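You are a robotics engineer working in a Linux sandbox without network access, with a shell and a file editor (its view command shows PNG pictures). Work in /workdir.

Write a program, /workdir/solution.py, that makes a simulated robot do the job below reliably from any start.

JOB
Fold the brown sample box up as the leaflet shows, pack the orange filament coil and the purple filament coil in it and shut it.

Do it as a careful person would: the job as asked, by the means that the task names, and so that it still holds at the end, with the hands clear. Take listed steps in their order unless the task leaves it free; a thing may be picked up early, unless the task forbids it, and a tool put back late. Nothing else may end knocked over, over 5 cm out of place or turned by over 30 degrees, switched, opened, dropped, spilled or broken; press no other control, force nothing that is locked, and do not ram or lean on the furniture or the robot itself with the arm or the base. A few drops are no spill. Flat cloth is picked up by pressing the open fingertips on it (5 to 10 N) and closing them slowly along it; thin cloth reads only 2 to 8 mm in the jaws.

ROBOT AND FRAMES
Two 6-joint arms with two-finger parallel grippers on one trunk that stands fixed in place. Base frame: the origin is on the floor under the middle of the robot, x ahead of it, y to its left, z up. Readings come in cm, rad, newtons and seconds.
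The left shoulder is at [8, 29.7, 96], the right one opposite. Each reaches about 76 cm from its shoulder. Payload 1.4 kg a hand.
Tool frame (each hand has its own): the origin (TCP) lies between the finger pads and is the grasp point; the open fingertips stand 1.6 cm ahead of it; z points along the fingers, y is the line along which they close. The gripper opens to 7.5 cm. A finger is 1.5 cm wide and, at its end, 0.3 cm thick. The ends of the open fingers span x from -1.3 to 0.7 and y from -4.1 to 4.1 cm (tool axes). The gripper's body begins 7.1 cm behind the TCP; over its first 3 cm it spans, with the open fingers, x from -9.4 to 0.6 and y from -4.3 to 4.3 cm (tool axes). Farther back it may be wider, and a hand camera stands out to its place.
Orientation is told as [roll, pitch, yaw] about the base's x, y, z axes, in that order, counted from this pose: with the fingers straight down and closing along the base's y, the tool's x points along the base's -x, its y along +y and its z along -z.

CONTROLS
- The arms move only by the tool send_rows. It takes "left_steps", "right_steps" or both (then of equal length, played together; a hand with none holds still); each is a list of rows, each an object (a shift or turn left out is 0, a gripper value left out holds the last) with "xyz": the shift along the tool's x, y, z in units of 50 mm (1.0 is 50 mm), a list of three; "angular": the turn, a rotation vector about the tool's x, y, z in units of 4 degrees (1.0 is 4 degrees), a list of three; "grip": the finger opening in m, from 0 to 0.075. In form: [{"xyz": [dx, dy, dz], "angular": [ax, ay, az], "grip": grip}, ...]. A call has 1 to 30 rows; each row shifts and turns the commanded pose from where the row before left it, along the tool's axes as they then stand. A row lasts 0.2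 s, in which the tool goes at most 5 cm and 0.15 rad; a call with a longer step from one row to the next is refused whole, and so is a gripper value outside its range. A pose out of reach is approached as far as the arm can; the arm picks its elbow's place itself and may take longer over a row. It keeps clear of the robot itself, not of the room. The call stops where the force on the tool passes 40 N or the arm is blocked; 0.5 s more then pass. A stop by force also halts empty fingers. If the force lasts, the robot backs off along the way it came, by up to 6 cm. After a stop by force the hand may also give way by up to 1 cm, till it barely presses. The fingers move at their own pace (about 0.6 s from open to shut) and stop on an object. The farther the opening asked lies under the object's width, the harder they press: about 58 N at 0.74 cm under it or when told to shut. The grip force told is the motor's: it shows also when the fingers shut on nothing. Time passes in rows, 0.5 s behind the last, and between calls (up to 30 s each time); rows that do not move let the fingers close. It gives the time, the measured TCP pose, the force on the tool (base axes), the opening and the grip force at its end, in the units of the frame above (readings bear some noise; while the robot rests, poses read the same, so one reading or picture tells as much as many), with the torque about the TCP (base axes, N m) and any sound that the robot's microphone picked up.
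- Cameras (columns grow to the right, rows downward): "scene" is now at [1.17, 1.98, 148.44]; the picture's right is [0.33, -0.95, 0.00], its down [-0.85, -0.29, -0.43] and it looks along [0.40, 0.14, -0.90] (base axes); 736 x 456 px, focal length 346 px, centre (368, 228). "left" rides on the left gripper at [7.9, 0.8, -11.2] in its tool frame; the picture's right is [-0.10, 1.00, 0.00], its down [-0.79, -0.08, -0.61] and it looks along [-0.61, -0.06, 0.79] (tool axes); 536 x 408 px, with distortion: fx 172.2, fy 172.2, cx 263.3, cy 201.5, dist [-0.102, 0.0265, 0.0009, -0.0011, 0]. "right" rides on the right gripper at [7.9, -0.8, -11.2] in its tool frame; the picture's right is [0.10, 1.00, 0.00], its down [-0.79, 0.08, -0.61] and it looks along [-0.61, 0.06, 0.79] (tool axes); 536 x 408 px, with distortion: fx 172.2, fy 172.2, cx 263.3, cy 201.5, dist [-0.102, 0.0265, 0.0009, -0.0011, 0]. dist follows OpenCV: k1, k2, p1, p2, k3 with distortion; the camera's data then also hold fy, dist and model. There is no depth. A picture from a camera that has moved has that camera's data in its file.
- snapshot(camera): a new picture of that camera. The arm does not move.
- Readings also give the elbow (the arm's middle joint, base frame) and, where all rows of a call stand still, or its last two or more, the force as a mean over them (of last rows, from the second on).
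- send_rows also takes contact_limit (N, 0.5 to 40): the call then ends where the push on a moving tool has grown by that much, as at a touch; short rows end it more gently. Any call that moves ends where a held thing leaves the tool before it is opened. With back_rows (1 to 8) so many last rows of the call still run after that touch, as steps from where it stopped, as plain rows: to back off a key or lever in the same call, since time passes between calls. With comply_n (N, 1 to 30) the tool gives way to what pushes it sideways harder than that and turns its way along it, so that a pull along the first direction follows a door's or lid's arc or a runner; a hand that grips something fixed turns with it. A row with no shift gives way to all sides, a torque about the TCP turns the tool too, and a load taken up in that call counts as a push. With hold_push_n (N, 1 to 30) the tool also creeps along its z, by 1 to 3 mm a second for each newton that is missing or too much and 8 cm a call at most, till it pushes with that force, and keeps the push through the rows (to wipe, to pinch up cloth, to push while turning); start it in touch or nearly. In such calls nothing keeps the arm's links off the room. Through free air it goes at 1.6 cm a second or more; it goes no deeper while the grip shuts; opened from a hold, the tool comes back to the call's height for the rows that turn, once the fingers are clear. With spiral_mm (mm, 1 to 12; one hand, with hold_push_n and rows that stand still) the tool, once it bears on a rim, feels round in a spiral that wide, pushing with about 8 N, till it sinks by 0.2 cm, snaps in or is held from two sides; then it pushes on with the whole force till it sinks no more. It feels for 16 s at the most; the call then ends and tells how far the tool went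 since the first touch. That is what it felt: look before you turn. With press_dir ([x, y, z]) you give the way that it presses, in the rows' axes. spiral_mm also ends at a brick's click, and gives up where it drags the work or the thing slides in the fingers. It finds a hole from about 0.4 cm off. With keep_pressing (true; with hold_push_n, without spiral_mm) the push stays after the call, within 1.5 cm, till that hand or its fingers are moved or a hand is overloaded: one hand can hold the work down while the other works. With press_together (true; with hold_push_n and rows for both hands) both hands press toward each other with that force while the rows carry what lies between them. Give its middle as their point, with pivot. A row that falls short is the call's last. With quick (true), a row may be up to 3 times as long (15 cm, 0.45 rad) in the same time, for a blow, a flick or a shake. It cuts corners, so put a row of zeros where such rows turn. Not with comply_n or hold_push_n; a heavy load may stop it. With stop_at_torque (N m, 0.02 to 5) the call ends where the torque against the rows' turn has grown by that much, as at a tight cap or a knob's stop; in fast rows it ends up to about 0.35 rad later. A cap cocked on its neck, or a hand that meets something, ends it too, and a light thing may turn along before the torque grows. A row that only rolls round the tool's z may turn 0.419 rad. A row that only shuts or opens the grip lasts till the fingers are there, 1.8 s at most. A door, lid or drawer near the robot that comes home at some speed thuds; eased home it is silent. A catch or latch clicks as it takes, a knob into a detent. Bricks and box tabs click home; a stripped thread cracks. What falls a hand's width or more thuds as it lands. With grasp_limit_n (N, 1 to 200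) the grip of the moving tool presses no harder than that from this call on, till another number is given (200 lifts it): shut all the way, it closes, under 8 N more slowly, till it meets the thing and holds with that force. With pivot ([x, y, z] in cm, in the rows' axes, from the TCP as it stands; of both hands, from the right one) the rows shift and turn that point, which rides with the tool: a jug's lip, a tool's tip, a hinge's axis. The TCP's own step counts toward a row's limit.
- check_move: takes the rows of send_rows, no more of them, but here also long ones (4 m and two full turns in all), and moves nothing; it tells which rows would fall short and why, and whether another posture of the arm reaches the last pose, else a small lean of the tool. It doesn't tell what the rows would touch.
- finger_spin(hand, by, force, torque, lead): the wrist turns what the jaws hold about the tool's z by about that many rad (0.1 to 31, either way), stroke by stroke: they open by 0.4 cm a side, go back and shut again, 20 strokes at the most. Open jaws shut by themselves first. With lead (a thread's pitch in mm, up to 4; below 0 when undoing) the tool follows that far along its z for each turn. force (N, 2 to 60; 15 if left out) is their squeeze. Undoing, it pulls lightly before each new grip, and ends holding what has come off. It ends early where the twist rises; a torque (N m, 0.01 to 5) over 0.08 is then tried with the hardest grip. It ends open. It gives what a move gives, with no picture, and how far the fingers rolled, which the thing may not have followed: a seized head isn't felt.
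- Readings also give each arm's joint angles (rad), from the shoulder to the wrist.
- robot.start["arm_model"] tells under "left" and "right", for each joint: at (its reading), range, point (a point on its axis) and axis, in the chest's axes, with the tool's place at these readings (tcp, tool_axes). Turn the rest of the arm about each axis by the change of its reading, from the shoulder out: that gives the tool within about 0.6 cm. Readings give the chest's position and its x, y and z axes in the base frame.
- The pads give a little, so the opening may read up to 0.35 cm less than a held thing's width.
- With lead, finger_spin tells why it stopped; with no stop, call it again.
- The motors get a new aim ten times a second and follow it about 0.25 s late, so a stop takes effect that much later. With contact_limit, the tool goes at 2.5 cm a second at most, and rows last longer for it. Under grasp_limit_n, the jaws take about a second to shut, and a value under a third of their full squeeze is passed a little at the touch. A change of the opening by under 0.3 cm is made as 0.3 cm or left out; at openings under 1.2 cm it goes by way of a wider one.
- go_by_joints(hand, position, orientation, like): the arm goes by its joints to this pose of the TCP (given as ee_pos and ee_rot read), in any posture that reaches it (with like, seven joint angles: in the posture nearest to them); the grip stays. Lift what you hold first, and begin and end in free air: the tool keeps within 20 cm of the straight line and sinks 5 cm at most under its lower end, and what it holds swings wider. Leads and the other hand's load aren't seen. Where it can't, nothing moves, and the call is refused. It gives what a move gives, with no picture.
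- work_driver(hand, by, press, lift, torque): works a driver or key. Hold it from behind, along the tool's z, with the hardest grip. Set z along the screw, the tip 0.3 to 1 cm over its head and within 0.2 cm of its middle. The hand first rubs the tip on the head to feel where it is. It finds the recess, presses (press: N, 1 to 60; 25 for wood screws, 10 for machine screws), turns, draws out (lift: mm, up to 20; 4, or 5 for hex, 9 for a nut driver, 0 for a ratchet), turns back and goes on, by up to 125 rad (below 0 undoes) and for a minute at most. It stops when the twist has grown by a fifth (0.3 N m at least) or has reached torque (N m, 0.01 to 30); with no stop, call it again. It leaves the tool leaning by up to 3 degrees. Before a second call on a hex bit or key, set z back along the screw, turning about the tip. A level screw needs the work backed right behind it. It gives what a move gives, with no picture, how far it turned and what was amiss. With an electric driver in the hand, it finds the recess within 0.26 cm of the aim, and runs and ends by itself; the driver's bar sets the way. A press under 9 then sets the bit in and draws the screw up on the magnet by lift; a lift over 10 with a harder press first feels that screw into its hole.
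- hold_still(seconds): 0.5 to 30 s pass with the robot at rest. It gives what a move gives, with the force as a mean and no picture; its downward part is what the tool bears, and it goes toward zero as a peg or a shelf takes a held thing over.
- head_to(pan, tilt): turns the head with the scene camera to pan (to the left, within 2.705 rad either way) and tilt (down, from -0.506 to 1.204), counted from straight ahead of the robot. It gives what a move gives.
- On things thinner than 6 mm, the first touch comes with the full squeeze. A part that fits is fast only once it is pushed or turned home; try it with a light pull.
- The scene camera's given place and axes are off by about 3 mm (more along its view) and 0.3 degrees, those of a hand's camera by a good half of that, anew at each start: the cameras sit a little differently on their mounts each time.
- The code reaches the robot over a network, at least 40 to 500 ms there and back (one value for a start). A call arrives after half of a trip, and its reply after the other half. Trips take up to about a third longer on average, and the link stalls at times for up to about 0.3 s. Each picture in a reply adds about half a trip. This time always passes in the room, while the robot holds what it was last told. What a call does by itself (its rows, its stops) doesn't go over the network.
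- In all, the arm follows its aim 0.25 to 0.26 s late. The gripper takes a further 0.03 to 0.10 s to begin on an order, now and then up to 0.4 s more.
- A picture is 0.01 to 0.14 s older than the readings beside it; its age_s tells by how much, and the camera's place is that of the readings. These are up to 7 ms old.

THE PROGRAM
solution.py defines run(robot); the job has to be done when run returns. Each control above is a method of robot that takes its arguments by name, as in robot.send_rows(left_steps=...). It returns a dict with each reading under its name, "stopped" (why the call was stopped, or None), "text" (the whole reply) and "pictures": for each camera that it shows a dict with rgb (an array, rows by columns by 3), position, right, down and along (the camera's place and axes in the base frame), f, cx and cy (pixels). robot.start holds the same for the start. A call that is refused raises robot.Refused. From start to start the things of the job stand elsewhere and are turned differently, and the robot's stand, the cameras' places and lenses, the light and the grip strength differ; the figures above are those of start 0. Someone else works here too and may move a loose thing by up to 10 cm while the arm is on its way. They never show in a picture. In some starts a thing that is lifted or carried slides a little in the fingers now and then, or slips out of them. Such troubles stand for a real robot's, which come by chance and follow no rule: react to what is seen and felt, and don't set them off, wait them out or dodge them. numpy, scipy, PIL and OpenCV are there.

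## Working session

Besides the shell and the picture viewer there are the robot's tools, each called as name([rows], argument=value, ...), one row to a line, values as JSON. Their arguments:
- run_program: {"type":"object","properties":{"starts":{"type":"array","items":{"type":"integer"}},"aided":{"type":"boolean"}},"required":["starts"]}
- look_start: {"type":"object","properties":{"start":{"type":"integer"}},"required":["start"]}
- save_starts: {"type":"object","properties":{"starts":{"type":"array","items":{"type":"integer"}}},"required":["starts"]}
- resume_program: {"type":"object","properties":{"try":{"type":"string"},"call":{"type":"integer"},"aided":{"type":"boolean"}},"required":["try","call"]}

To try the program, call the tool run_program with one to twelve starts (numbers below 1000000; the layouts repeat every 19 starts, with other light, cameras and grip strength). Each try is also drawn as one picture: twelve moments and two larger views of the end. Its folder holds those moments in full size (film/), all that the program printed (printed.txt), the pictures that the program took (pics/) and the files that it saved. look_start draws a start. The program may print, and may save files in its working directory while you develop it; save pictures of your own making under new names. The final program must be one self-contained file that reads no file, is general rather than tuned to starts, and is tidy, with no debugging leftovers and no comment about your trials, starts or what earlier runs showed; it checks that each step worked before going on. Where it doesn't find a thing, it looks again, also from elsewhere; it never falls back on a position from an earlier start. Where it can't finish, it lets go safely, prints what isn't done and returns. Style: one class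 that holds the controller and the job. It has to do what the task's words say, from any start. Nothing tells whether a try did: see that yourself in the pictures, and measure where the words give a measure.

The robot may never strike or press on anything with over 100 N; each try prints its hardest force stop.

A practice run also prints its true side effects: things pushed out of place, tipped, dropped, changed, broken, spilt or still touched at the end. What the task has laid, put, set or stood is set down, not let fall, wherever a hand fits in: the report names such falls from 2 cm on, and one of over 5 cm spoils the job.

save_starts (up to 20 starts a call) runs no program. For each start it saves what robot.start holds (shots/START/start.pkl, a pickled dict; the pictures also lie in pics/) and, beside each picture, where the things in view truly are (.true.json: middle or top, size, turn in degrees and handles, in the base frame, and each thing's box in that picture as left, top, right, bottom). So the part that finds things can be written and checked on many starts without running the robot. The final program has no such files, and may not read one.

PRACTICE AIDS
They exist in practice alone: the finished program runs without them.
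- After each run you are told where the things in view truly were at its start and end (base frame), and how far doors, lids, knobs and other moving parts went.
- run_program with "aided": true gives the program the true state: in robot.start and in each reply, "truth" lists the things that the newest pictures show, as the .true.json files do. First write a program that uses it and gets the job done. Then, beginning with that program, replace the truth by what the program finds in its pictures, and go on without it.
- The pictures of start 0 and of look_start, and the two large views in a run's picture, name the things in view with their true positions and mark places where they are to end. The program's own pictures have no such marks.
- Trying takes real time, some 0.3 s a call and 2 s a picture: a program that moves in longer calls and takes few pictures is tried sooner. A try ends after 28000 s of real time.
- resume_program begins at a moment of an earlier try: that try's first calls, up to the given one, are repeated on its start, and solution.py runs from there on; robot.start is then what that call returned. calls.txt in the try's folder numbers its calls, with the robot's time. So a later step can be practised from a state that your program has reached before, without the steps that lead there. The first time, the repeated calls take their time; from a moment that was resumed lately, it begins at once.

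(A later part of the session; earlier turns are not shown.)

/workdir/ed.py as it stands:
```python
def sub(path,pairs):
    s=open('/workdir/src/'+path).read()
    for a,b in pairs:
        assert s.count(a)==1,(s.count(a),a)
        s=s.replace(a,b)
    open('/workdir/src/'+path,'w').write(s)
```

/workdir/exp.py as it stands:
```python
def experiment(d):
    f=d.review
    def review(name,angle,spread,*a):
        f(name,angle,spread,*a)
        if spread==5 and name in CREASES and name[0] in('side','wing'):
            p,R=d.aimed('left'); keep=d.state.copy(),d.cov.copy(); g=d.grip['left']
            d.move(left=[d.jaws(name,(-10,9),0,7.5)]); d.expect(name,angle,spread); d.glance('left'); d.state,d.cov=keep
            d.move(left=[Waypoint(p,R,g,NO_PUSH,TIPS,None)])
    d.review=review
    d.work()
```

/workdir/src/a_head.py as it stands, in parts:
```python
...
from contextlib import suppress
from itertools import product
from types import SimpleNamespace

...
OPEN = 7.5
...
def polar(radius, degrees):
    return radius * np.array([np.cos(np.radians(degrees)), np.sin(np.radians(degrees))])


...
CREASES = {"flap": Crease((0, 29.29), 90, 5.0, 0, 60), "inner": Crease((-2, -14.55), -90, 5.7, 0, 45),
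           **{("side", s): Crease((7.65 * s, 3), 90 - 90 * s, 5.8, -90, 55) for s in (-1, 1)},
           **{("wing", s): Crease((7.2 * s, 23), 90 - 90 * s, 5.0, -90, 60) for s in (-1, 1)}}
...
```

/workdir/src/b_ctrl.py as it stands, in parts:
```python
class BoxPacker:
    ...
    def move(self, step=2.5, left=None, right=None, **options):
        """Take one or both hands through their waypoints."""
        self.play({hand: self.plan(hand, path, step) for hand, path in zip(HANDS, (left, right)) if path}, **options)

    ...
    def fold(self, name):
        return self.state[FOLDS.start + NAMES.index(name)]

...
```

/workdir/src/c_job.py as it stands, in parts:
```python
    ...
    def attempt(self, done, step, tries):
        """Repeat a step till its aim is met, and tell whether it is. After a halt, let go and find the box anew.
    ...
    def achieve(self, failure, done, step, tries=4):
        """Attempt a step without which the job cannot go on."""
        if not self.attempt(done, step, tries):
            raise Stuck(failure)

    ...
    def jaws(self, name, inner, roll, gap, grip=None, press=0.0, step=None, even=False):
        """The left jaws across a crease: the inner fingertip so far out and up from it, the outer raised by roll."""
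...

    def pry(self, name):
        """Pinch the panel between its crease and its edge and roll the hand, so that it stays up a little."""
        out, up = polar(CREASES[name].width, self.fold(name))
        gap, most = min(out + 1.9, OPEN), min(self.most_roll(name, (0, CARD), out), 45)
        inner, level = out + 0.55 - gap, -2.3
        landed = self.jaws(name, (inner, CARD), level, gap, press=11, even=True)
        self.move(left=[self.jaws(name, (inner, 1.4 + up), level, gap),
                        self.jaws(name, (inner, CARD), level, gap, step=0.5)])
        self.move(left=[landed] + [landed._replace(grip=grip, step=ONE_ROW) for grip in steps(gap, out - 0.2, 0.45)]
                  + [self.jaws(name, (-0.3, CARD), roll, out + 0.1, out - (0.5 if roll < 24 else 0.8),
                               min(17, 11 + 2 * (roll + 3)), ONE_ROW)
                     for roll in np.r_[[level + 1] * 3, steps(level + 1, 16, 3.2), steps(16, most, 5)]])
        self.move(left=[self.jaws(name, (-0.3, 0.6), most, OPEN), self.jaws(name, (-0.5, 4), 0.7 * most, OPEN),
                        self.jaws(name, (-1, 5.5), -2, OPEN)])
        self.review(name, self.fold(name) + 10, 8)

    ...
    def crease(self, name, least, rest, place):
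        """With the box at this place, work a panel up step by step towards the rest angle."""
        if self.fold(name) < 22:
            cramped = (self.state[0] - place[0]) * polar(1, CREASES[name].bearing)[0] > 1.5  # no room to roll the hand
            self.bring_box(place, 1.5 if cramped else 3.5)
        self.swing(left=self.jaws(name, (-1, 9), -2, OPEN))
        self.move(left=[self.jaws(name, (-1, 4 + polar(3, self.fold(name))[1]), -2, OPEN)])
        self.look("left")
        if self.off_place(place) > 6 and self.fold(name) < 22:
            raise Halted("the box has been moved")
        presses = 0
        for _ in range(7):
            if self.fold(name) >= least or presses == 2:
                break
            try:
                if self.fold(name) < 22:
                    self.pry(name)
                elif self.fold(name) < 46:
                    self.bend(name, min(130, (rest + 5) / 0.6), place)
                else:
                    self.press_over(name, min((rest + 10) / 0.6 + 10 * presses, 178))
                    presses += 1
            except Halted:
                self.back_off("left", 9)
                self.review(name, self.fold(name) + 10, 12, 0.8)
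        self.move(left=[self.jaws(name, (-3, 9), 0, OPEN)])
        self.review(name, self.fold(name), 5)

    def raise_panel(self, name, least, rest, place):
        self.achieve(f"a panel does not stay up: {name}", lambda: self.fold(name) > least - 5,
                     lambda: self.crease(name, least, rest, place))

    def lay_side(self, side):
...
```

```bash
cd /workdir; sed -n 268,283p src/c_job.py; cat src/dev.py | head -130; cat exp_plain.py; cat build.sh
```

```text
            self.wait(1)
        self.move(left=[touching(inside, 3.3, step=1), touching(-2, 4.2), touching(1.5, 4.5), touching(1.5, 10)])
        self.leave_floor("right", *hold, 27)
        for end in (-1, 1):
            self.expect(("ear", side, end), -2, 4)
        self.review(name, 80, 5, 0.5)

    def raise_side(self, side):
        name = ("side", side)
        self.raise_panel(name, 48, 70, (self.far_x if side > 0 else self.near_x, 17, 0))
        if self.fold(name) > 74:  # it cannot stand so steep before it has been laid over
            self.expect(name, 74, 5)
        self.attempt(lambda: self.fold(name) > 76, lambda: self.lay_side(side), 2)
        self.achieve("a side wall does not stay up", lambda: self.fold(name) > 68, lambda: self.lay_side(side), 2)

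    # ---- the ears ----


# ================= development harness =================
import pickle, time, sys, os, traceback
np.set_printoptions(precision=2, suppress=True, linewidth=220)
TN={'front wall':'front','wall top':'top','inner wall':'inner','back wall':'back','lid':'lid','lid flap':'flap','left side':('side',-1),'right side':('side',1),'left lid wing':('wing',-1),'right lid wing':('wing',1),'left back ear':('ear',-1,1),'right back ear':('ear',1,1),'left front ear':('ear',-1,-1),'right front ear':('ear',1,-1)}
def short(n):
    if isinstance(n,str): return n
    return {'side':'S','wing':'W','ear':'E'}[n[0]]+'nf'[n[1]>0]+('FB'[n[2]>0] if len(n)>2 else '')
def vec(v,n=1): return '('+','.join('0' if abs(x)<.5*10.**-n else f'{x:.{n}f}' for x in v)+')'
def true_box(truth):
    now={t['name']:t for t in truth}
    if 'brown sample box' not in now: return None
    b=now['brown sample box']; c=np.array(b['centre']); num=0
    for nm,p in(('lid',None),('front wall',(0,-8.15)),('back wall',(0,8.15)),('left side',(-7.65,0)),('right side',(7.65,0))):
        t=now.get('brown sample box '+nm)
        if t and p: d=np.array(t['pivot'])-c; num+=complex(d[0],d[1])*complex(p[0],-p[1])
    yaw=np.degrees(np.angle(num)) if abs(num)>100 else b['yaw']
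    return np.array([c[0],c[1],yaw]),b['tilt'],c[2]
RESUME=None
START=int((re.findall(r'start(\d+)',os.getcwd()) or [0])[-1])
class Spy:
    def __init__(s,robot,dev): s._r=robot; s._d=dev; s.start=robot.start; s.Refused=robot.Refused
    def __getattr__(s,name):
        def call(**kw):
            d=s._d
            if name=='snapshot': d.mark()
            r=getattr(s._r,name)(**kw); d.got(name,kw,r); return r
        return call
class Dev(BoxPacker):
    verbose=True; use_truth=False; KEEP=('clicks','wary','table','near_x','far_x','front_place','lid_place','coils','meant','is_shut')
    def __init__(s,robot):
        s.log=[]; s.T={}; s.tb=None; s.n=0; s.out=open('trace.txt','w',buffering=1); s.fits=[]; s.seen_now=set()
        spy=Spy(robot,s)
        if RESUME:
            log=pickle.load(open(f'/workdir/runs/{RESUME[0]}/log.pkl','rb')); spy.start={**log[0]['reply'],**robot.start}; spy.start['chest position']=log[0]['reply']['chest position']
        BoxPacker.__init__(s,spy); s.got('start',{},spy.start); s.n=0
        if RESUME: s.restore(log,RESUME[1]); s.p('RESUMED',RESUME,'ee diff',[vec(np.subtract(robot.start[h+'_ee_pos'],s.now[h+'_ee_pos']),2) for h in HANDS if h+'_ee_pos' in robot.start]); s.got('start',{},robot.start)
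    def mark(s): pass
    def got(s,name,kw,r):
        if name not in('snapshot','check_move','start'): s.n+=1
        elif name=='snapshot': s.n+=1
        s.log.append(dict(call=name,n=s.n,kw=kw,reply=r,state=s.state.copy(),cov=s.cov.copy(),aim=dict(s.aim),sent=dict(s.sent),lead=dict(s.lead),grip=dict(s.grip),push=dict(s.push),bias=dict(s.bias),extra={k:pickle.loads(pickle.dumps(getattr(s,k))) for k in getattr(s,'KEEP',()) if hasattr(s,k)}))
        if 'truth' in r:
            s.seen_now=set()
            for t in r['truth']:
                k=TN.get(t['name'][17:],t['name']); s.T[k]=t; s.seen_now.add(k)
            s.tb=true_box(r['truth']) or s.tb
        for l in r.get('text','').split('\n'):
            if l and not l.startswith(('left_','right_','left joints','right joints','clock','chest','head','taken','stops so far')): s.p('   TEXT',l.replace('out of reach, approached as far as the arm can','OOR').replace('the commanded pose is now the measured one','CMD=MEAS')[:260])
    def p(s,*a): print(*a,file=s.out)
    def truth_text(s):
        if s.tb is None: return ''
        return ' '.join(f"{short(k)}={s.T[k]['now']:.0f}{'' if k in s.seen_now else '?'}" for k in NAMES if k in s.T and abs(s.T[k]['now'])>2.5)+f" | box{vec(s.tb[0])}"+(f" tilt{s.tb[1]}" if s.tb[1] else '')
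    def play(s,plans,**kw):
        miss=0
        try: BoxPacker.play(s,plans,**kw); ok=None
        except Halted as e: ok=e
        t=f"#{s.n} t={s.now['clock']:.0f} "
        for h in plans:
            p,R=s.aimed(h); F=np.array(s.now[h+'_contact_force'])@yawed(s.state[2]); a=plans[h][-1].contact[1]; q=s.local(p+R@[0,a,TIP])
            t+=f"{h[0].upper()}{vec(q)} d{vec(s.tip(h,a)-q)} F{vec(F,0)} g{s.now[h+'_finger_gap']:.1f} "
        s.p(t+(f'MISS {miss:.1f} ' if miss>.3 else '')+s.truth_text())
        if ok: raise ok
    def fit(s,name,cam,*a):
        s.drawn=None; f=BoxPacker.fit(s,name,cam,*a); s.fits.append((f.share,name,s.drawn)); return f
    def adopt(s,fits):
        ok=BoxPacker.adopt(s,fits); sh,name,drawn=max(s.fits,key=lambda f:f[0]); s.fits=[]
        s.p(f"#{s.n} see {name} share {max(f.share for f in fits):.2f} ({len(fits)}) est",' '.join(f"{short(k)}={a:.0f}" for k,a in zip(NAMES,s.state[FOLDS]) if abs(a)>1.5),vec(s.state[:3]),'TRUE',s.truth_text())
        if drawn is not None: cv2.imwrite(f'fit_{s.n:03d}_{name}.jpg',draw_fit(drawn),[1,92])
        return ok
    def take_truth(s,folds=True):
        s.state[BOX]=s.tb[0]; s.cov[BOX,:]=0; s.cov[:,BOX]=0; s.cov[BOX,BOX]=np.diag([.05,.05,.3])**2
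        for k in NAMES:
            if folds and k in s.seen_now: s.expect(k,s.T[k]['now'],.5)
    def attempt(s,done,step,*a,**k):
        f=traceback.extract_stack(); aim=[x.name for x in f if x.name not in('achieve','attempt','raise_panel')][-1]
        def traced():
            try: step()
            except Halted as e:
                fr=[f.name for f in traceback.extract_tb(e.__traceback__) if f.name not in('traced','<lambda>','play','move')]
                s.p(f'HALT {s.n}',' '.join(fr),':',str(e)[:70]); raise
        try: ok=BoxPacker.attempt(s,done,traced,*a,**k)
        except Stuck as e: s.p(f'STUCK {s.n} {e}'); raise
        s.p(f"{'DONE' if ok else 'STUCK'} {s.n} t={s.now['clock']:.0f}",aim[:32],'|',s.truth_text()); return ok
    def check_coil(s,c,base):
        BoxPacker.check_coil(s,c,base); s.coil_text(c)
    def take_coil(s,c):
        try: return BoxPacker.take_coil(s,c)
        finally: s.coil_text(c)
    def find_coils(s,*cs):
        BoxPacker.find_coils(s,*cs)
        for c in cs: s.coil_text(c)
    def coil_text(s,c):
        t=s.T.get(c+' filament coil'); s.p(f'#{s.n} coil',c,vec(s.coils[c]),'true',t and (t['centre'],t['tilt']))
    def tips(s,tag,hand='left'):
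        g=s.now[hand+'_finger_gap']; sh=0; s.p('     ',tag,vec(s.tip(hand,-g/2)-sh),vec(s.tip(hand,g/2)-sh),'grip',s.now[hand+'_grip_force'],'T',vec(np.array(s.now[hand+'_wrist_torque'])@yawed(s.state[2]),2))
    def restore(s,log,n):
        i=max(i for i,e in enumerate(log) if e['n']==n); e=log[min(i+1,len(log)-1)]
        s.arms=log[0]['arms']; s.state,s.cov=e['state'],e['cov']; e=log[i]; s.aim,s.sent,s.lead,s.grip,s.push,s.bias=e['aim'],e['sent'],e['lead'],e['grip'],e['push'],e['bias']
        for k,v in e['extra'].items(): setattr(s,k,v)
        for e in log[:i+1]:
            if 'clock' in e['reply']: s.now=e['reply']
            for t in e['reply'].get('truth',[]): s.T[TN.get(t['name'][17:],t['name'])]=t
        s.unsure={h:False for h in HANDS}; s.n=n; s.log=[dict(e,reply={**e['reply'],'pictures':{}}) for e in log[:i+1]]; s.tb=true_box(list(s.T.values()))
    def save(s):
        s.log[0]['arms']=s.arms; pickle.dump(s.log,open('log.pkl','wb'))
def draw_fit(fit,sc=1.5):
    cam,state,e,off,w=fit
    im=cv2.resize(cam.rgb[...,::-1],None,fx=sc,fy=sc,interpolation=cv2.INTER_CUBIC)
    for p,n,o,k in zip(e.pixel,e.normal,off,w):
        cv2.circle(im,tuple(((p+.5)*sc).astype(int).tolist()),1,(0,255,0) if k>.4 else (0,0,255),-1)
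    return im
def run(robot):
    d=Dev(robot)
    try: experiment(d); d.p('END',d.n,d.now['clock'])
    except Exception: d.p(traceback.format_exc()); print('EXCEPTION')
    finally: d.save()
def experiment(d):
    d.work()
#!/bin/sh
cd /workdir; cat src/a_head.py src/b_ctrl.py src/c_job.py src/dev.py exp.py > solution.py; python3 -m py_compile solution.py
```

```bash
cd /workdir; rm -rf src_076; cp -r src src_076; python3 - <<'E'
from ed import sub
sub('c_job.py',[
('''    def pry(self, name):
''','''    def inspect(self, name, angle, least):
        """Look at a standing panel from the robot's side, not edge-on; if it seems too low, also from beyond."""
        for aside in (-7, 7):
            self.move(left=[self.jaws(name, (-3 + polar(aside, CREASES[name].bearing)[0], 9), 0, OPEN)])
            self.review(name, angle, 7, 0.5)
            if self.fold(name) > least:
                break

    def pry(self, name):
'''),
('''        self.move(left=[self.jaws(name, (-3, 9), 0, OPEN)])
        self.review(name, self.fold(name), 5)
''','''        self.inspect(name, self.fold(name), least - 5)
'''),
('''        self.achieve(f"a panel does not stay up: {name}", lambda: self.fold(name) > least - 5,
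                     lambda: self.crease(name, least, rest, place))
''','''        """Crease a panel till it stands at the least angle or, after several tries, nearly so."""
        step = partial(self.crease, name, least, rest, place)
        self.attempt(lambda: self.fold(name) > least - 5, step, 3)
        self.achieve(f"a panel does not stay up: {name}", lambda: self.fold(name) > least - 12, step, 2)
'''),
('''        self.review(name, 80, 5, 0.5)
''','''        self.inspect(name, 80, 76)
'''),
])
sub('a_head.py',[('from itertools import product\n','from functools import partial\nfrom itertools import product\n')])
E
cp exp_plain.py exp.py; sh build.sh; cat st.sh; for n in 830 1042; do echo $n $((n%19)); done; ls runs | tail -20
```

```text
for r in runs/$1*; do echo == $r; grep -E "^(HALT|STUCK|END)|click" $r/trace.txt | cut -c1-170; grep -E "^DONE" $r/trace.txt | tail -n 1 | cut -c1-210; grep -A60 Traceback $r/trace.txt | tail -n 6 | cut -c1-200; done
830 13
1042 16
071_start738
071_start758
071_start791
072_start758
073_start758
074_start758
075_start1019
075_start1042
075_start812
075_start830
075_start851
075_start874
075_start894
075_start915
075_start935
075_start957
075_start978
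075_start999
076_start1042
076_start830
```

run_program(starts=[830,1042,1047,1050,1051,1053,1055,1058,1059,1060,1061,1062], aided=true)

```text
start 830: the program ran to its end; ended at 863 s after 429 calls; force stops 2, the hardest at 40 N; side effects: none; picture: runs/077_start830/film.png
truly, at the start (base frame, cm): brown sample box middle [51.3, 15.1, 74.1], turned 33.0 degrees; orange filament coil middle [48.6, -16.8, 74.8], turned -157.0 degrees; brown sample box inside top [51.2, 15.3, 74.3], turned 33.0 degrees; purple filament coil middle [65.6, -14.6, 74.8], turned -63.0 degrees; brown sample box lid flap middle [34.1, 41.7, 74.1], turned to 0.0 degrees (shut 90.0, open 0.0); brown sample box left lid wing middle [31.5, 28.4, 74.1], turned to 0.0 degrees (shut 90.0, open 0.0); brown sample box lid middle [39.6, 33.3, 74.1], turned to -0.0 degrees (shut 90.0, open 0.0); brown sample box right lid wing middle [47.3, 38.7, 74.1], turned to 0.0 degrees (shut 90.0, open 0.0); third computer middle [31.5, 81.0, 82.6], turned 150.0 degrees; brown sample box back wall middle [45.3, 24.4, 74.1], turned to -0.0 degrees (shut 90.0, open 0.0); brown sample box left back ear middle [36.6, 18.4, 74.1], turned to 0.0 degrees (shut 90.0, open 0.0); brown sample box right back ear middle [54.3, 29.9, 74.1], turned to 0.0 degrees (shut 90.0, open 0.0)
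truly, at the end (base frame, cm): brown sample box middle [42.4, 5.4, 74.1], turned -1.0 degrees; brown sample box inside top [42.4, 5.6, 74.3], turned -1.0 degrees; purple filament coil middle [42.2, 6.0, 76.8], turned -73.0 degrees; third computer middle [31.5, 81.0, 82.6], turned 150.0 degrees; brown sample box left back ear middle [37.7, 12.8, 77.0], turned to 99.4 degrees (shut 90.0, open 0.0); brown sample box back wall middle [42.5, 13.6, 77.1], turned to 89.0 degrees (shut 90.0, open 0.0); brown sample box wall top middle [42.3, -2.4, 80.0], turned to 86.5 degrees (shut 90.0, open 0.0); brown sample box right back ear middle [47.2, 12.7, 77.0], turned to 99.6 degrees (shut 90.0, open 0.0); brown sample box front wall middle [42.3, -2.7, 77.1], turned to 89.5 degrees (shut 90.0, open 0.0); brown sample box inner wall middle [42.3, -2.0, 77.1], turned to 92.8 degrees (shut 90.0, open 0.0); brown sample box left lid wing middle [35.2, 5.9, 77.4], turned to 89.0 degrees (shut 90.0, open 0.0); brown sample box lid flap middle [42.3, -1.6, 76.9], turned to 86.7 degrees (shut 90.0, open 0.0); brown sample box left side middle [34.7, 5.5, 77.1], turned to 90.0 degrees (shut 90.0, open 0.0)
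truly, parts that move: brown sample box lid flap turns from 90 (shut) to 0 (open) degrees: 0 at the start, 0 to 128.3 on the way, 86.7 at the end; brown sample box left lid wing turns from 90 (shut) to 0 (open) degrees: 0 at the start, 0 to 157.6 on the way, 89 at the end; brown sample box lid turns from 90 (shut) to 0 (open) degrees: -0 at the start, -1.1 to 93.3 on the way, 93.3 at the end; brown sample box right lid wing turns from 90 (shut) to 0 (open) degrees: 0 at the start, 0 to 158 on the way, 88.5 at the end; brown sample box back wall turns from 90 (shut) to 0 (open) degrees: -0 at the start, -1.2 to 90.8 on the way, 89 at the end; brown sample box left back ear turns from 90 (shut) to 0 (open) degrees: 0 at the start, -11.8 to 172 on the way, 99.4 at the end; brown sample box right back ear turns from 90 (shut) to 0 (open) degrees: 0 at the start, -10.3 to 172 on the way, 99.6 at the end; brown sample box left side turns from 90 (shut) to 0 (open) degrees: -0 at the start, -0.1 to 140.5 on the way, 90 at the end

start 1042: the program ran to its end; ended at 814 s after 377 calls; force stops 0; side effects: none; picture: runs/077_start1042/film.png
truly, at the start (base frame, cm): brown sample box middle [38.9, 18.0, 74.1], turned 15.0 degrees; orange filament coil middle [33.9, -20.4, 74.8], turned -92.0 degrees; brown sample box inside top [38.9, 18.2, 74.3], turned 15.0 degrees; purple filament coil middle [50.0, -16.6, 74.8], turned 62.0 degrees; brown sample box left side middle [28.7, 15.3, 74.1], turned to -0.0 degrees (shut 90.0, open 0.0); brown sample box left back ear middle [26.0, 25.7, 74.1], turned to 0.0 degrees (shut 90.0, open 0.0); brown sample box back wall middle [36.1, 28.7, 74.1], turned to -0.0 degrees (shut 90.0, open 0.0);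 brown sample box left front ear middle [31.5, 4.9, 74.1], turned to -0.0 degrees (shut 90.0, open 0.0); brown sample box front wall middle [41.7, 7.3, 74.1], turned to -0.0 degrees (shut 90.0, open 0.0); brown sample box left lid wing middle [24.2, 36.9, 74.1], turned to 0.0 degrees (shut 90.0, open 0.0); brown sample box wall top middle [42.6, 4.2, 74.1], turned to -0.0 degrees (shut 90.0, open 0.0); brown sample box lid middle [33.4, 38.9, 74.1], turned to -0.0 degrees (shut 90.0, open 0.0); brown sample box right side middle [49.1, 20.7, 74.1], turned to -0.0 degrees (shut 90.0, open 0.0); brown sample box right back ear middle [46.4, 31.1, 74.1], turned to 0.0 degrees (shut 90.0, open 0.0); brown sample box inner wall middle [43.4, 1.1, 74.1], turned to -0.0 degrees (shut 90.0, open 0.0); brown sample box right front ear middle [51.9, 10.3, 74.1], turned to -0.0 degrees (shut 90.0, open 0.0)
truly, at the end (base frame, cm): brown sample box middle [38.0, 5.4, 74.1], turned 1.0 degrees; orange filament coil middle [38.0, 5.4, 75.1], turned -111.0 degrees; brown sample box inside top [38.0, 5.6, 74.3], turned 1.0 degrees; brown sample box left back ear middle [33.2, 12.7, 77.0], turned to 99.1 degrees (shut 90.0, open 0.0); brown sample box back wall middle [38.0, 13.7, 77.1], turned to 88.9 degrees (shut 90.0, open 0.0); brown sample box right back ear middle [42.7, 12.9, 77.0], turned to 98.8 degrees (shut 90.0, open 0.0); brown sample box wall top middle [38.1, -2.4, 80.0], turned to 88.5 degrees (shut 90.0, open 0.0); brown sample box front wall middle [38.1, -2.7, 77.1], turned to 89.5 degrees (shut 90.0, open 0.0); brown sample box inner wall middle [38.1, -2.0, 77.1], turned to 90.8 degrees (shut 90.0, open 0.0); brown sample box left lid wing middle [30.8,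 5.7, 77.4], turned to 89.7 degrees (shut 90.0, open 0.0); brown sample box lid middle [38.0, 6.1, 79.6], turned to 93.5 degrees (shut 90.0, open 0.0); brown sample box lid flap middle [38.1, -1.6, 76.9], turned to 86.5 degrees (shut 90.0, open 0.0); brown sample box left side middle [30.4, 5.4, 77.1], turned to 90.5 degrees (shut 90.0, open 0.0)
truly, parts that move: brown sample box left side turns from 90 (shut) to 0 (open) degrees: -0 at the start, -0 to 142.3 on the way, 90.5 at the end; brown sample box left back ear turns from 90 (shut) to 0 (open) degrees: 0 at the start, -16.1 to 172 on the way, 99.1 at the end; brown sample box back wall turns from 90 (shut) to 0 (open) degrees: -0 at the start, -1.4 to 90.7 on the way, 88.9 at the end; brown sample box left front ear turns from 90 (shut) to 0 (open) degrees: -0 at the start, -16.2 to 151.4 on the way, 89.6 at the end; brown sample box front wall turns from 90 (shut) to 0 (open) degrees: -0 at the start, -1.5 to 90.5 on the way, 89.5 at the end; brown sample box left lid wing turns from 90 (shut) to 0 (open) degrees: 0 at the start, 0 to 158.8 on the way, 89.7 at the end; brown sample box wall top turns from 90 (shut) to 0 (open) degrees: -0 at the start, -0.5 to 92.4 on the way, 88.5 at the end; brown sample box lid turns from 90 (shut) to 0 (open) degrees: -0 at the start, -1.3 to 93.5 on the way, 93.5 at the end

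start 1047: the program ran to its end; ended at 837 s after 397 calls; force stops 2, the hardest at 40 N; side effects: none; picture: runs/077_start1047/film.png
truly, at the start (base frame, cm): brown sample box middle [43.1, 3.7, 74.1], turned -8.0 degrees; orange filament coil middle [42.2, -23.3, 74.8], turned -42.0 degrees; brown sample box inside top [43.1, 3.9, 74.3], turned -8.0 degrees; purple filament coil middle [64.9, -17.3, 74.8], turned 81.0 degrees; brown sample box inner wall middle [40.7, -13.6, 74.1], turned to -0.0 degrees (shut 90.0, open 0.0); brown sample box wall top middle [41.1, -10.5, 74.1], turned to -0.0 degrees (shut 90.0, open 0.0); brown sample box left back ear middle [34.2, 15.8, 74.1], turned to 0.0 degrees (shut 90.0, open 0.0); brown sample box front wall middle [41.6, -7.3, 74.1], turned to -0.0 degrees (shut 90.0, open 0.0); brown sample box left side middle [32.7, 5.2, 74.1], turned to -0.0 degrees (shut 90.0, open 0.0); brown sample box left front ear middle [31.2, -5.5, 74.1], turned to -0.0 degrees (shut 90.0, open 0.0); brown sample box back wall middle [44.7, 14.7, 74.1], turned to -0.0 degrees (shut 90.0, open 0.0); brown sample box left lid wing middle [36.8, 26.8, 74.1], turned to 0.0 degrees (shut 90.0, open 0.0); brown sample box right front ear middle [52.1, -8.4, 74.1], turned to -0.0 degrees (shut 90.0, open 0.0); brown sample box lid middle [46.1, 25.1, 74.1], turned to 0.0 degrees (shut 90.0, open 0.0); brown sample box right back ear middle [55.1, 12.9, 74.1], turned to 0.0 degrees (shut 90.0, open 0.0); brown sample box right side middle [53.6, 2.2, 74.1], turned to -0.0 degrees (shut 90.0, open 0.0)
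truly, at the end (base frame, cm): brown sample box middle [38.4, 6.1, 74.1], turned 1.0 degrees; orange filament coil middle [38.0, 6.5, 75.1], turned -53.0 degrees; brown sample box inside top [38.4, 6.3, 74.3], turned 1.0 degrees; purple filament coil middle [38.3, 6.5, 76.8], turned 75.0 degrees; third computer middle [26.5, 76.0, 82.6], turned 150.0 degrees; brown sample box left back ear middle [33.5, 13.5, 77.1], turned to 96.3 degrees (shut 90.0, open 0.0); brown sample box back wall middle [38.2, 14.3, 77.1], turned to 88.7 degrees (shut 90.0, open 0.0); brown sample box right back ear middle [43.0, 13.7, 77.0], turned to 97.2 degrees (shut 90.0, open 0.0); brown sample box wall top middle [38.6, -1.7, 80.0], turned to 89.1 degrees (shut 90.0, open 0.0); brown sample box front wall middle [38.6, -2.1, 77.1], turned to 89.5 degrees (shut 90.0, open 0.0); brown sample box left lid wing middle [31.1, 6.3, 77.4], turned to 88.3 degrees (shut 90.0, open 0.0); brown sample box lid middle [38.4, 6.7, 79.6], turned to 93.5 degrees (shut 90.0, open 0.0); brown sample box inner wall middle [38.6, -1.4, 77.1], turned to 90.2 degrees (shut 90.0, open 0.0); brown sample box left side middle [30.7, 5.9, 77.1], turned to 89.9 degrees (shut 90.0, open 0.0); brown sample box lid flap middle [38.5, -0.9, 76.9], turned to 86.4 degrees (shut 90.0, open 0.0)
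truly, parts that move: brown sample box inner wall turns from 90 (shut) to 0 (open) degrees: -0 at the start, -0 to 128.3 on the way, 90.2 at the end; brown sample box wall top turns from 90 (shut) to 0 (open) degrees: -0 at the start, -0.5 to 92.9 on the way, 89.1 at the end; brown sample box left back ear turns from 90 (shut) to 0 (open) degrees: 0 at the start, -13.9 to 172.1 on the way, 96.3 at the end; brown sample box front wall turns from 90 (shut) to 0 (open) degrees: -0 at the start, -1.9 to 90.6 on the way, 89.5 at the end; brown sample box left side turns from 90 (shut) to 0 (open) degrees: -0 at the start, -0 to 141.5 on the way, 89.9 at the end; brown sample box left front ear turns from 90 (shut) to 0 (open) degrees: -0 at the start, -13.9 to 151.4 on the way, 89.6 at the end; brown sample box back wall turns from 90 (shut) to 0 (open) degrees: -0 at the start, -1.8 to 90.7 on the way, 88.7 at the end; brown sample box left lid wing turns from 90 (shut) to 0 (open) degrees: 0 at the start, 0 to 156.1 on the way, 88.3 at the end

start 1050: the program ran to its end; ended at 872 s after 403 calls; force stops 1, the hardest at 40 N; side effects: none; picture: runs/077_start1050/film.png
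truly, at the start (base frame, cm): brown sample box middle [43.0, 7.9, 74.1], turned -25.0 degrees; orange filament coil middle [40.3, -22.4, 74.8], turned 124.0 degrees; brown sample box inside top [43.1, 8.0, 74.3], turned -25.0 degrees; purple filament coil middle [61.5, -19.5, 74.8], turned -11.0 degrees; brown sample box left front ear middle [28.9, 2.7, 74.1], turned to -0.0 degrees (shut 90.0, open 0.0); brown sample box inner wall middle [35.5, -7.9, 74.1], turned to -0.0 degrees (shut 90.0, open 0.0); brown sample box left side middle [33.5, 12.4, 74.1], turned to -0.0 degrees (shut 90.0, open 0.0); brown sample box wall top middle [36.9, -5.1, 74.1], turned to -0.0 degrees (shut 90.0, open 0.0); brown sample box front wall middle [38.2, -2.1, 74.1], turned to -0.0 degrees (shut 90.0, open 0.0); brown sample box left back ear middle [38.1, 22.1, 74.1], turned to 0.0 degrees (shut 90.0, open 0.0); brown sample box right front ear middle [47.9, -6.4, 74.1], turned to -0.0 degrees (shut 90.0, open 0.0); brown sample box back wall middle [47.8, 17.9, 74.1], turned to -0.0 degrees (shut 90.0, open 0.0); brown sample box right side middle [52.5, 3.3, 74.1], turned to -0.0 degrees (shut 90.0, open 0.0); brown sample box left lid wing middle [43.9, 31.8, 74.1], turned to 0.0 degrees (shut 90.0, open 0.0); brown sample box right back ear middle [57.2, 13.1, 74.1], turned to 0.0 degrees (shut 90.0, open 0.0); brown sample box lid middle [52.3, 27.4, 74.1], turned to 0.0 degrees (shut 90.0, open 0.0)
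truly, at the end (base frame, cm): brown sample box middle [36.2, -28.8, 74.1], turned 20.0 degrees; orange filament coil middle [35.6, -28.3, 75.1], turned 126.0 degrees; brown sample box inside top [36.1, -28.6, 74.3], turned 20.0 degrees; purple filament coil middle [35.5, -28.1, 76.8], turned 5.0 degrees; brown sample box wall top middle [38.9, -36.1, 80.0], turned to 85.6 degrees (shut 90.0, open 0.0); brown sample box left side middle [29.0, -31.4, 77.1], turned to 89.9 degrees (shut 90.0, open 0.0); brown sample box inner wall middle [38.8, -35.8, 77.1], turned to 93.7 degrees (shut 90.0, open 0.0); brown sample box front wall middle [39.0, -36.4, 77.1], turned to 89.5 degrees (shut 90.0, open 0.0); brown sample box left back ear middle [29.2, -23.7, 77.1], turned to 101.5 degrees (shut 90.0, open 0.0); brown sample box right side middle [43.4, -26.1, 77.1], turned to 89.2 degrees (shut 90.0, open 0.0); brown sample box right back ear middle [38.2, -20.3, 77.1], turned to 101.5 degrees (shut 90.0, open 0.0); brown sample box back wall middle [32.3, -18.4, 74.4], turned to 4.2 degrees (shut 90.0, open 0.0); third computer middle [26.5, 76.0, 82.6], turned 150.0 degrees; brown sample box left lid wing middle [21.9, -11.8, 79.2], turned to 83.6 degrees (shut 90.0, open 0.0); brown sample box lid middle [28.8, -8.9, 77.0], turned to 14.2 degrees (shut 90.0, open 0.0); brown sample box right lid wing middle [35.6, -6.8, 79.2], turned to 93.2 degrees (shut 90.0, open 0.0)
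truly, parts that move: brown sample box left front ear turns from 90 (shut) to 0 (open) degrees: -0 at the start, -12.5 to 150.8 on the way, 89.6 at the end; brown sample box inner wall turns from 90 (shut) to 0 (open) degrees: -0 at the start, -0 to 123.8 on the way, 93.7 at the end; brown sample box left side turns from 90 (shut) to 0 (open) degrees: -0 at the start, -0 to 140.8 on the way, 89.9 at the end; brown sample box wall top turns from 90 (shut) to 0 (open) degrees: -0 at the start, -0.6 to 88.7 on the way, 85.6 at the end; brown sample box front wall turns from 90 (shut) to 0 (open) degrees: -0 at the start, -1.9 to 90.5 on the way, 89.5 at the end; brown sample box left back ear turns from 90 (shut) to 0 (open) degrees: 0 at the start, -12.4 to 172 on the way, 101.5 at the end; brown sample box right front ear turns from 90 (shut) to 0 (open) degrees: -0 at the start, -7.4 to 146.4 on the way, 89.6 at the end; brown sample box back wall turns from 90 (shut) to 0 (open) degrees: -0 at the start, -1.1 to 91 on the way, 4.2 at the end
Not done: shutting the box (the lid does not stay shut).

start 1051: the program ran to its end; ended at 969 s after 434 calls; force stops 1, the hardest at 40 N; side effects: none; picture: runs/077_start1051/film.png
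truly, at the start (base frame, cm): brown sample box middle [25.8, 12.2, 74.2], turned -11.0 degrees; orange filament coil middle [27.4, -16.3, 74.8], turned 105.0 degrees; brown sample box inside top [25.8, 12.4, 74.3], turned -11.0 degrees; purple filament coil middle [48.5, -13.2, 74.8], turned -168.0 degrees; brown sample box right side middle [36.2, 10.2, 74.2], turned to -0.0 degrees (shut 90.0, open 0.0); brown sample box right back ear middle [38.2, 20.7, 74.2], turned to -0.0 degrees (shut 90.0, open 0.0); brown sample box back wall middle [27.9, 23.1, 74.2], turned to -0.1 degrees (shut 90.0, open 0.0); brown sample box right front ear middle [34.1, -0.4, 74.2], turned to 0.0 degrees (shut 90.0, open 0.0); brown sample box front wall middle [23.7, 1.3, 74.2], turned to 0.0 degrees (shut 90.0, open 0.0); brown sample box left side middle [15.4, 14.3, 74.2], turned to -0.0 degrees (shut 90.0, open 0.0); brown sample box wall top middle [23.0, -1.8, 74.2], turned to -0.0 degrees (shut 90.0, open 0.0); brown sample box left back ear middle [17.5, 24.8, 74.2], turned to -0.0 degrees (shut 90.0, open 0.0); brown sample box inner wall middle [22.4, -5.0, 74.2], turned to -0.0 degrees (shut 90.0, open 0.0); brown sample box left front ear middle [13.4, 3.7, 74.1], turned to 0.0 degrees (shut 90.0, open 0.0); brown sample box lid middle [30.0, 33.4, 74.2], turned to 0.0 degrees (shut 90.0, open 0.0); brown sample box right lid wing middle [39.3, 31.9, 74.2], turned to -0.0 degrees (shut 90.0, open 0.0)
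truly, at the end (base frame, cm): brown sample box middle [38.6, 5.4, 74.1], turned 0.0 degrees; orange filament coil middle [38.8, 5.4, 75.1], turned 66.0 degrees; brown sample box inside top [38.6, 5.6, 74.3], turned 0.0 degrees; purple filament coil middle [38.3, 6.1, 76.8], turned 163.0 degrees; brown sample box left back ear middle [33.8, 12.7, 77.0], turned to 100.4 degrees (shut 90.0, open 0.0); brown sample box back wall middle [38.6, 13.7, 77.1], turned to 89.1 degrees (shut 90.0, open 0.0); brown sample box right back ear middle [43.3, 12.7, 77.0], turned to 100.1 degrees (shut 90.0, open 0.0); leaflet middle [62.6, 26.9, 87.3], turned -83.0 degrees; brown sample box wall top middle [38.6, -2.4, 80.0], turned to 87.0 degrees (shut 90.0, open 0.0); brown sample box front wall middle [38.5, -2.7, 77.1], turned to 89.5 degrees (shut 90.0, open 0.0); brown sample box left lid wing middle [31.4, 5.8, 77.4], turned to 91.2 degrees (shut 90.0, open 0.0); brown sample box inner wall middle [38.6, -2.0, 77.1], turned to 92.3 degrees (shut 90.0, open 0.0); brown sample box lid middle [38.6, 6.0, 79.6], turned to 93.2 degrees (shut 90.0, open 0.0); brown sample box left side middle [30.9, 5.5, 77.1], turned to 90.2 degrees (shut 90.0, open 0.0); brown sample box lid flap middle [38.6, -1.6, 76.9], turned to 86.8 degrees (shut 90.0, open 0.0)
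truly, parts that move: brown sample box right side turns from 90 (shut) to 0 (open) degrees: -0 at the start, -0 to 140.2 on the way, 90 at the end; brown sample box right back ear turns from 90 (shut) to 0 (open) degrees: -0 at the start, -11.1 to 172 on the way, 100.1 at the end; brown sample box back wall turns from 90 (shut) to 0 (open) degrees: -0.1 at the start, -1.4 to 90.8 on the way, 89.1 at the end; brown sample box right front ear turns from 90 (shut) to 0 (open) degrees: 0 at the start, -11.1 to 147.8 on the way, 89.6 at the end; brown sample box front wall turns from 90 (shut) to 0 (open) degrees: 0 at the start, -1.5 to 90.5 on the way, 89.5 at the end; brown sample box left side turns from 90 (shut) to 0 (open) degrees: -0 at the start, -0 to 143.1 on the way, 90.2 at the end; brown sample box wall top turns from 90 (shut) to 0 (open) degrees: -0 at the start, -0.8 to 91.3 on the way, 87 at the end; brown sample box left back ear turns from 90 (shut) to 0 (open) degrees: -0 at the start, -18.2 to 172 on the way, 100.4 at the end

start 1053: the program ran to its end; ended at 966 s after 411 calls; force stops 2, the hardest at 40 N; side effects: none; picture: runs/077_start1053/film.png
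truly, at the start (base frame, cm): brown sample box middle [47.2, 20.3, 74.2], turned -7.0 degrees; orange filament coil middle [40.7, -16.0, 74.8], turned -113.0 degrees; brown sample box inside top [47.3, 20.5, 74.3], turned -7.0 degrees; purple filament coil middle [64.6, -21.6, 74.8], turned 150.0 degrees; third computer middle [26.5, 76.0, 82.6], turned 150.0 degrees; brown sample box left lid wing middle [40.7, 43.3, 74.2], turned to -0.0 degrees (shut 90.0, open 0.0); brown sample box lid flap middle [51.3, 51.8, 74.1], turned to -0.0 degrees (shut 90.0, open 0.0); brown sample box lid middle [50.0, 41.8, 74.2], turned to 0.0 degrees (shut 90.0, open 0.0); brown sample box left back ear middle [38.2, 32.4, 74.2], turned to -0.0 degrees (shut 90.0, open 0.0); brown sample box back wall middle [48.7, 31.3, 74.2], turned to -0.1 degrees (shut 90.0, open 0.0); brown sample box right lid wing middle [59.4, 40.9, 74.2], turned to -0.0 degrees (shut 90.0, open 0.0); brown sample box left side middle [36.8, 21.7, 74.2], turned to -0.0 degrees (shut 90.0, open 0.0); brown sample box right back ear middle [59.1, 29.7, 74.2], turned to -0.0 degrees (shut 90.0, open 0.0)
truly, at the end (base frame, cm): brown sample box middle [37.2, -28.6, 74.1], turned 24.0 degrees; orange filament coil middle [36.8, -27.8, 75.1], turned -114.0 degrees; brown sample box inside top [37.1, -28.4, 74.3], turned 24.0 degrees; purple filament coil middle [36.6, -27.2, 76.8], turned 172.0 degrees; brown sample box left side middle [30.3, -31.7, 77.1], turned to 90.2 degrees (shut 90.0, open 0.0); brown sample box wall top middle [40.5, -35.7, 80.0], turned to 87.5 degrees (shut 90.0, open 0.0); brown sample box inner wall middle [40.3, -35.4, 77.1], turned to 91.8 degrees (shut 90.0, open 0.0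); brown sample box front wall middle [40.6, -36.0, 77.1], turned to 89.5 degrees (shut 90.0, open 0.0); brown sample box left back ear middle [29.9, -24.0, 77.0], turned to 101.6 degrees (shut 90.0, open 0.0); brown sample box right side middle [44.2, -25.4, 77.1], turned to 90.0 degrees (shut 90.0, open 0.0); brown sample box right back ear middle [38.6, -20.0, 77.0], turned to 101.8 degrees (shut 90.0, open 0.0); brown sample box back wall middle [32.7, -18.5, 74.6], turned to 9.8 degrees (shut 90.0, open 0.0); brown sample box left lid wing middle [22.2, -12.9, 80.2], turned to 90.3 degrees (shut 90.0, open 0.0); third computer middle [26.5, 76.0, 82.6], turned 150.0 degrees; brown sample box lid middle [28.5, -9.5, 78.0], turned to 12.1 degrees (shut 90.0, open 0.0); brown sample box right lid wing middle [35.5, -6.9, 80.2], turned to 84.0 degrees (shut 90.0, open 0.0)
truly, parts that move: brown sample box left lid wing turns from 90 (shut) to 0 (open) degrees: -0 at the start, -0 to 159.5 on the way, 90.3 at the end; brown sample box lid flap turns from 90 (shut) to 0 (open) degrees: -0 at the start, -0 to 127.1 on the way, 71.6 at the end; brown sample box lid turns from 90 (shut) to 0 (open) degrees: 0 at the start, -9 to 37.7 on the way, 12.1 at the end; brown sample box left back ear turns from 90 (shut) to 0 (open) degrees: -0 at the start, -14.1 to 172 on the way, 101.6 at the end; brown sample box back wall turns from 90 (shut) to 0 (open) degrees: -0.1 at the start, -1.3 to 91 on the way, 9.8 at the end; brown sample box right lid wing turns from 90 (shut) to 0 (open) degrees: -0 at the start, -0 to 151.4 on the way, 84 at the end; brown sample box left side turns from 90 (shut) to 0 (open) degrees: -0 at the start, -0 to 141.6 on the way, 90.2 at the end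; brown sample box right back ear turns from 90 (shut) to 0 (open) degrees: -0 at the start, -9.5 to 172 on the way, 101.8 at the end
Not done: shutting the box (the lid does not stay shut).

start 1055: the program ran to its end; ended at 819 s after 399 calls; force stops 1, the hardest at 40 N; side effects: none; picture: runs/077_start1055/film.png
truly, at the start (base frame, cm): brown sample box middle [49.6, 18.7, 74.1], turned -15.0 degrees; orange filament coil middle [48.8, -14.6, 74.8], turned 166.0 degrees; brown sample box inside top [49.6, 18.9, 74.3], turned -15.0 degrees; purple filament coil middle [68.4, -9.7, 74.8], turned -39.0 degrees; brown sample box left side middle [39.4, 21.5, 74.1], turned to -0.0 degrees (shut 90.0, open 0.0); brown sample box left front ear middle [36.6, 11.1, 74.1], turned to -0.0 degrees (shut 90.0, open 0.0); brown sample box left back ear middle [42.2, 31.9, 74.1], turned to 0.0 degrees (shut 90.0, open 0.0); brown sample box front wall middle [46.7, 8.0, 74.1], turned to -0.0 degrees (shut 90.0, open 0.0); brown sample box wall top middle [45.8, 4.9, 74.1], turned to -0.0 degrees (shut 90.0, open 0.0); brown sample box back wall middle [52.4, 29.4, 74.1], turned to -0.0 degrees (shut 90.0, open 0.0); brown sample box inner wall middle [45.0, 1.8, 74.1], turned to -0.0 degrees (shut 90.0, open 0.0); brown sample box left lid wing middle [46.2, 42.4, 74.1], turned to 0.0 degrees (shut 90.0, open 0.0); brown sample box right side middle [59.8, 16.0, 74.1], turned to -0.0 degrees (shut 90.0, open 0.0); brown sample box right front ear middle [57.0, 5.6, 74.1], turned to -0.0 degrees (shut 90.0, open 0.0); brown sample box lid middle [55.2, 39.6, 74.1], turned to 0.0 degrees (shut 90.0, open 0.0); brown sample box right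 back ear middle [62.5, 26.4, 74.1], turned to 0.0 degrees (shut 90.0, open 0.0)
truly, at the end (base frame, cm): brown sample box middle [38.7, 5.9, 74.1], turned 1.0 degrees; orange filament coil middle [38.5, 6.2, 75.1], turned 135.0 degrees; brown sample box inside top [38.7, 6.1, 74.3], turned 1.0 degrees; purple filament coil middle [38.2, 6.3, 76.8], turned -48.0 degrees; third computer middle [26.5, 81.0, 82.6], turned 150.0 degrees; brown sample box left back ear middle [33.9, 13.6, 77.1], turned to 91.2 degrees (shut 90.0, open 0.0); brown sample box back wall middle [38.6, 14.1, 77.1], turned to 88.3 degrees (shut 90.0, open 0.0); brown sample box right back ear middle [43.3, 13.6, 77.1], turned to 93.4 degrees (shut 90.0, open 0.0); brown sample box wall top middle [38.8, -2.0, 80.0], turned to 87.4 degrees (shut 90.0, open 0.0); brown sample box front wall middle [38.8, -2.3, 77.1], turned to 89.5 degrees (shut 90.0, open 0.0); brown sample box inner wall middle [38.8, -1.6, 77.1], turned to 91.8 degrees (shut 90.0, open 0.0); brown sample box left lid wing middle [31.4, 6.2, 77.4], turned to 88.6 degrees (shut 90.0, open 0.0); brown sample box lid middle [38.7, 6.6, 79.7], turned to 93.7 degrees (shut 90.0, open 0.0); brown sample box lid flap middle [38.8, -1.1, 77.0], turned to 86.2 degrees (shut 90.0, open 0.0); brown sample box left side middle [31.0, 5.8, 77.1], turned to 89.7 degrees (shut 90.0, open 0.0)
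truly, parts that move: brown sample box left side turns from 90 (shut) to 0 (open) degrees: -0 at the start, -0 to 142.4 on the way, 89.7 at the end; brown sample box left front ear turns from 90 (shut) to 0 (open) degrees: -0 at the start, -16.2 to 150.1 on the way, 89.6 at the end; brown sample box left back ear turns from 90 (shut) to 0 (open) degrees: 0 at the start, -16.2 to 172 on the way, 91.2 at the end; brown sample box front wall turns from 90 (shut) to 0 (open) degrees: -0 at the start, -0.3 to 91.9 on the way, 89.5 at the end; brown sample box wall top turns from 90 (shut) to 0 (open) degrees: -0 at the start, -0.8 to 91.1 on the way, 87.4 at the end; brown sample box back wall turns from 90 (shut) to 0 (open) degrees: -0 at the start, -1.2 to 90.7 on the way, 88.3 at the end; brown sample box inner wall turns from 90 (shut) to 0 (open) degrees: -0 at the start, -0 to 126.5 on the way, 91.8 at the end; brown sample box left lid wing turns from 90 (shut) to 0 (open) degrees: 0 at the start, 0 to 157.6 on the way, 88.6 at the end

start 1058: the program ran to its end; ended at 936 s after 442 calls; force stops 2, the hardest at 40 N; side effects: none; picture: runs/077_start1058/film.png
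truly, at the start (base frame, cm): brown sample box middle [51.3, 15.1, 74.1], turned 33.0 degrees; orange filament coil middle [48.6, -16.8, 74.8], turned -157.0 degrees; brown sample box inside top [51.2, 15.3, 74.3], turned 33.0 degrees; purple filament coil middle [65.6, -14.6, 74.8], turned -63.0 degrees; brown sample box left back ear middle [36.6, 18.4, 74.1], turned to 0.0 degrees (shut 90.0, open 0.0); brown sample box left lid wing middle [31.5, 28.4, 74.1], turned to 0.0 degrees (shut 90.0, open 0.0); brown sample box back wall middle [45.3, 24.4, 74.1], turned to -0.0 degrees (shut 90.0, open 0.0); brown sample box left side middle [42.4, 9.4, 74.1], turned to -0.0 degrees (shut 90.0, open 0.0); brown sample box lid middle [39.6, 33.3, 74.1], turned to -0.0 degrees (shut 90.0, open 0.0); brown sample box lid flap middle [34.1, 41.7, 74.1], turned to 0.0 degrees (shut 90.0, open 0.0); brown sample box right back ear middle [54.3, 29.9, 74.1], turned to 0.0 degrees (shut 90.0, open 0.0); brown sample box right lid wing middle [47.3, 38.7, 74.1], turned to 0.0 degrees (shut 90.0, open 0.0); brown sample box left front ear middle [48.3, 0.4, 74.1], turned to -0.0 degrees (shut 90.0, open 0.0); brown sample box right side middle [60.2, 20.9, 74.1], turned to -0.0 degrees (shut 90.0, open 0.0); brown sample box front wall middle [57.3, 5.8, 74.1], turned to -0.0 degrees (shut 90.0, open 0.0); brown sample box wall top middle [59.1, 3.1, 74.1], turned to -0.0 degrees (shut 90.0, open 0.0)
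truly, at the end (base frame, cm): brown sample box middle [42.5, 5.7, 74.1], turned 0.0 degrees; orange filament coil middle [42.1, 6.0, 75.1], turned -178.0 degrees; brown sample box inside top [42.5, 5.9, 74.3], turned 0.0 degrees; purple filament coil middle [42.3, 6.1, 76.8], turned -75.0 degrees; third computer middle [31.5, 81.0, 82.6], turned 150.0 degrees; brown sample box left back ear middle [37.7, 13.0, 77.0], turned to 98.5 degrees (shut 90.0, open 0.0); brown sample box back wall middle [42.4, 13.9, 77.1], turned to 88.9 degrees (shut 90.0, open 0.0); brown sample box right back ear middle [47.1, 13.1, 77.0], turned to 98.1 degrees (shut 90.0, open 0.0); brown sample box wall top middle [42.5, -2.2, 80.0], turned to 88.1 degrees (shut 90.0, open 0.0); brown sample box left lid wing middle [35.3, 6.0, 77.4], turned to 89.3 degrees (shut 90.0, open 0.0); brown sample box front wall middle [42.5, -2.5, 77.1], turned to 89.5 degrees (shut 90.0, open 0.0); brown sample box left side middle [34.8, 5.6, 77.1], turned to 90.1 degrees (shut 90.0, open 0.0); brown sample box inner wall middle [42.5, -1.8, 77.1], turned to 91.2 degrees (shut 90.0, open 0.0)
truly, parts that move: brown sample box left back ear turns from 90 (shut) to 0 (open) degrees: 0 at the start, -14.2 to 172 on the way, 98.5 at the end; brown sample box left lid wing turns from 90 (shut) to 0 (open) degrees: 0 at the start, 0 to 155.1 on the way, 89.3 at the end; brown sample box back wall turns from 90 (shut) to 0 (open) degrees: -0 at the start, -1.3 to 90.8 on the way, 88.9 at the end; brown sample box left side turns from 90 (shut) to 0 (open) degrees: -0 at the start, -0 to 141.7 on the way, 90.1 at the end; brown sample box lid turns from 90 (shut) to 0 (open) degrees: -0 at the start, -1.3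 to 93.1 on the way, 93.1 at the end; brown sample box lid flap turns from 90 (shut) to 0 (open) degrees: 0 at the start, 0 to 127.7 on the way, 86.9 at the end; brown sample box right back ear turns from 90 (shut) to 0 (open) degrees: 0 at the start, -10.2 to 172.1 on the way, 98.1 at the end; brown sample box right lid wing turns from 90 (shut) to 0 (open) degrees: 0 at the start, 0 to 157.2 on the way, 89.1 at the end

start 1059: the program ran to its end; ended at 899 s after 420 calls; force stops 2, the hardest at 40 N; side effects: none; picture: runs/077_start1059/film.png
truly, at the start (base frame, cm): brown sample box middle [48.1, 17.4, 74.2], turned 25.0 degrees; orange filament coil middle [48.1, -13.4, 74.8], turned -54.0 degrees; brown sample box inside top [48.0, 17.6, 74.3], turned 25.0 degrees; purple filament coil middle [65.2, -22.0, 74.8], turned 128.0 degrees; brown sample box lid flap middle [34.9, 46.3, 74.1], turned to -0.0 degrees (shut 90.0, open 0.0); third computer middle [31.5, 76.0, 82.6], turned 150.0 degrees; brown sample box lid middle [39.1, 37.1, 74.2], turned to 0.0 degrees (shut 90.0, open 0.0); brown sample box left lid wing middle [30.3, 33.5, 74.2], turned to -0.0 degrees (shut 90.0, open 0.0); brown sample box right lid wing middle [47.5, 41.3, 74.2], turned to -0.0 degrees (shut 90.0, open 0.0); brown sample box back wall middle [43.5, 27.5, 74.2], turned to -0.1 degrees (shut 90.0, open 0.0); brown sample box left back ear middle [34.0, 22.8, 74.2], turned to -0.0 degrees (shut 90.0, open 0.0); brown sample box right back ear middle [53.2, 31.6, 74.2], turned to -0.0 degrees (shut 90.0, open 0.0)
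truly, at the end (base frame, cm): brown sample box middle [41.4, 5.7, 74.1], turned -2.0 degrees; orange filament coil middle [41.2, 6.1, 75.1], turned -77.0 degrees; brown sample box inside top [41.4, 5.9, 74.3], turned -2.0 degrees; purple filament coil middle [41.4, 6.4, 76.8], turned 133.0 degrees; third computer middle [31.5, 76.0, 82.6], turned 150.0 degrees; brown sample box left back ear middle [36.9, 13.4, 77.1], turned to 95.2 degrees (shut 90.0, open 0.0); brown sample box back wall middle [41.7, 13.9, 77.1], turned to 88.5 degrees (shut 90.0, open 0.0); brown sample box right back ear middle [46.4, 13.1, 77.1], turned to 95.2 degrees (shut 90.0, open 0.0); brown sample box wall top middle [41.2, -2.2, 80.0], turned to 86.2 degrees (shut 90.0, open 0.0); brown sample box left lid wing middle [34.3, 6.3, 77.4], turned to 90.6 degrees (shut 90.0, open 0.0); brown sample box left side middle [33.8, 5.9, 77.1], turned to 89.8 degrees (shut 90.0, open 0.0); brown sample box front wall middle [41.2, -2.5, 77.1], turned to 89.5 degrees (shut 90.0, open 0.0); brown sample box lid middle [41.4, 6.3, 79.7], turned to 93.7 degrees (shut 90.0, open 0.0); brown sample box inner wall middle [41.2, -1.8, 77.1], turned to 93.0 degrees (shut 90.0, open 0.0)
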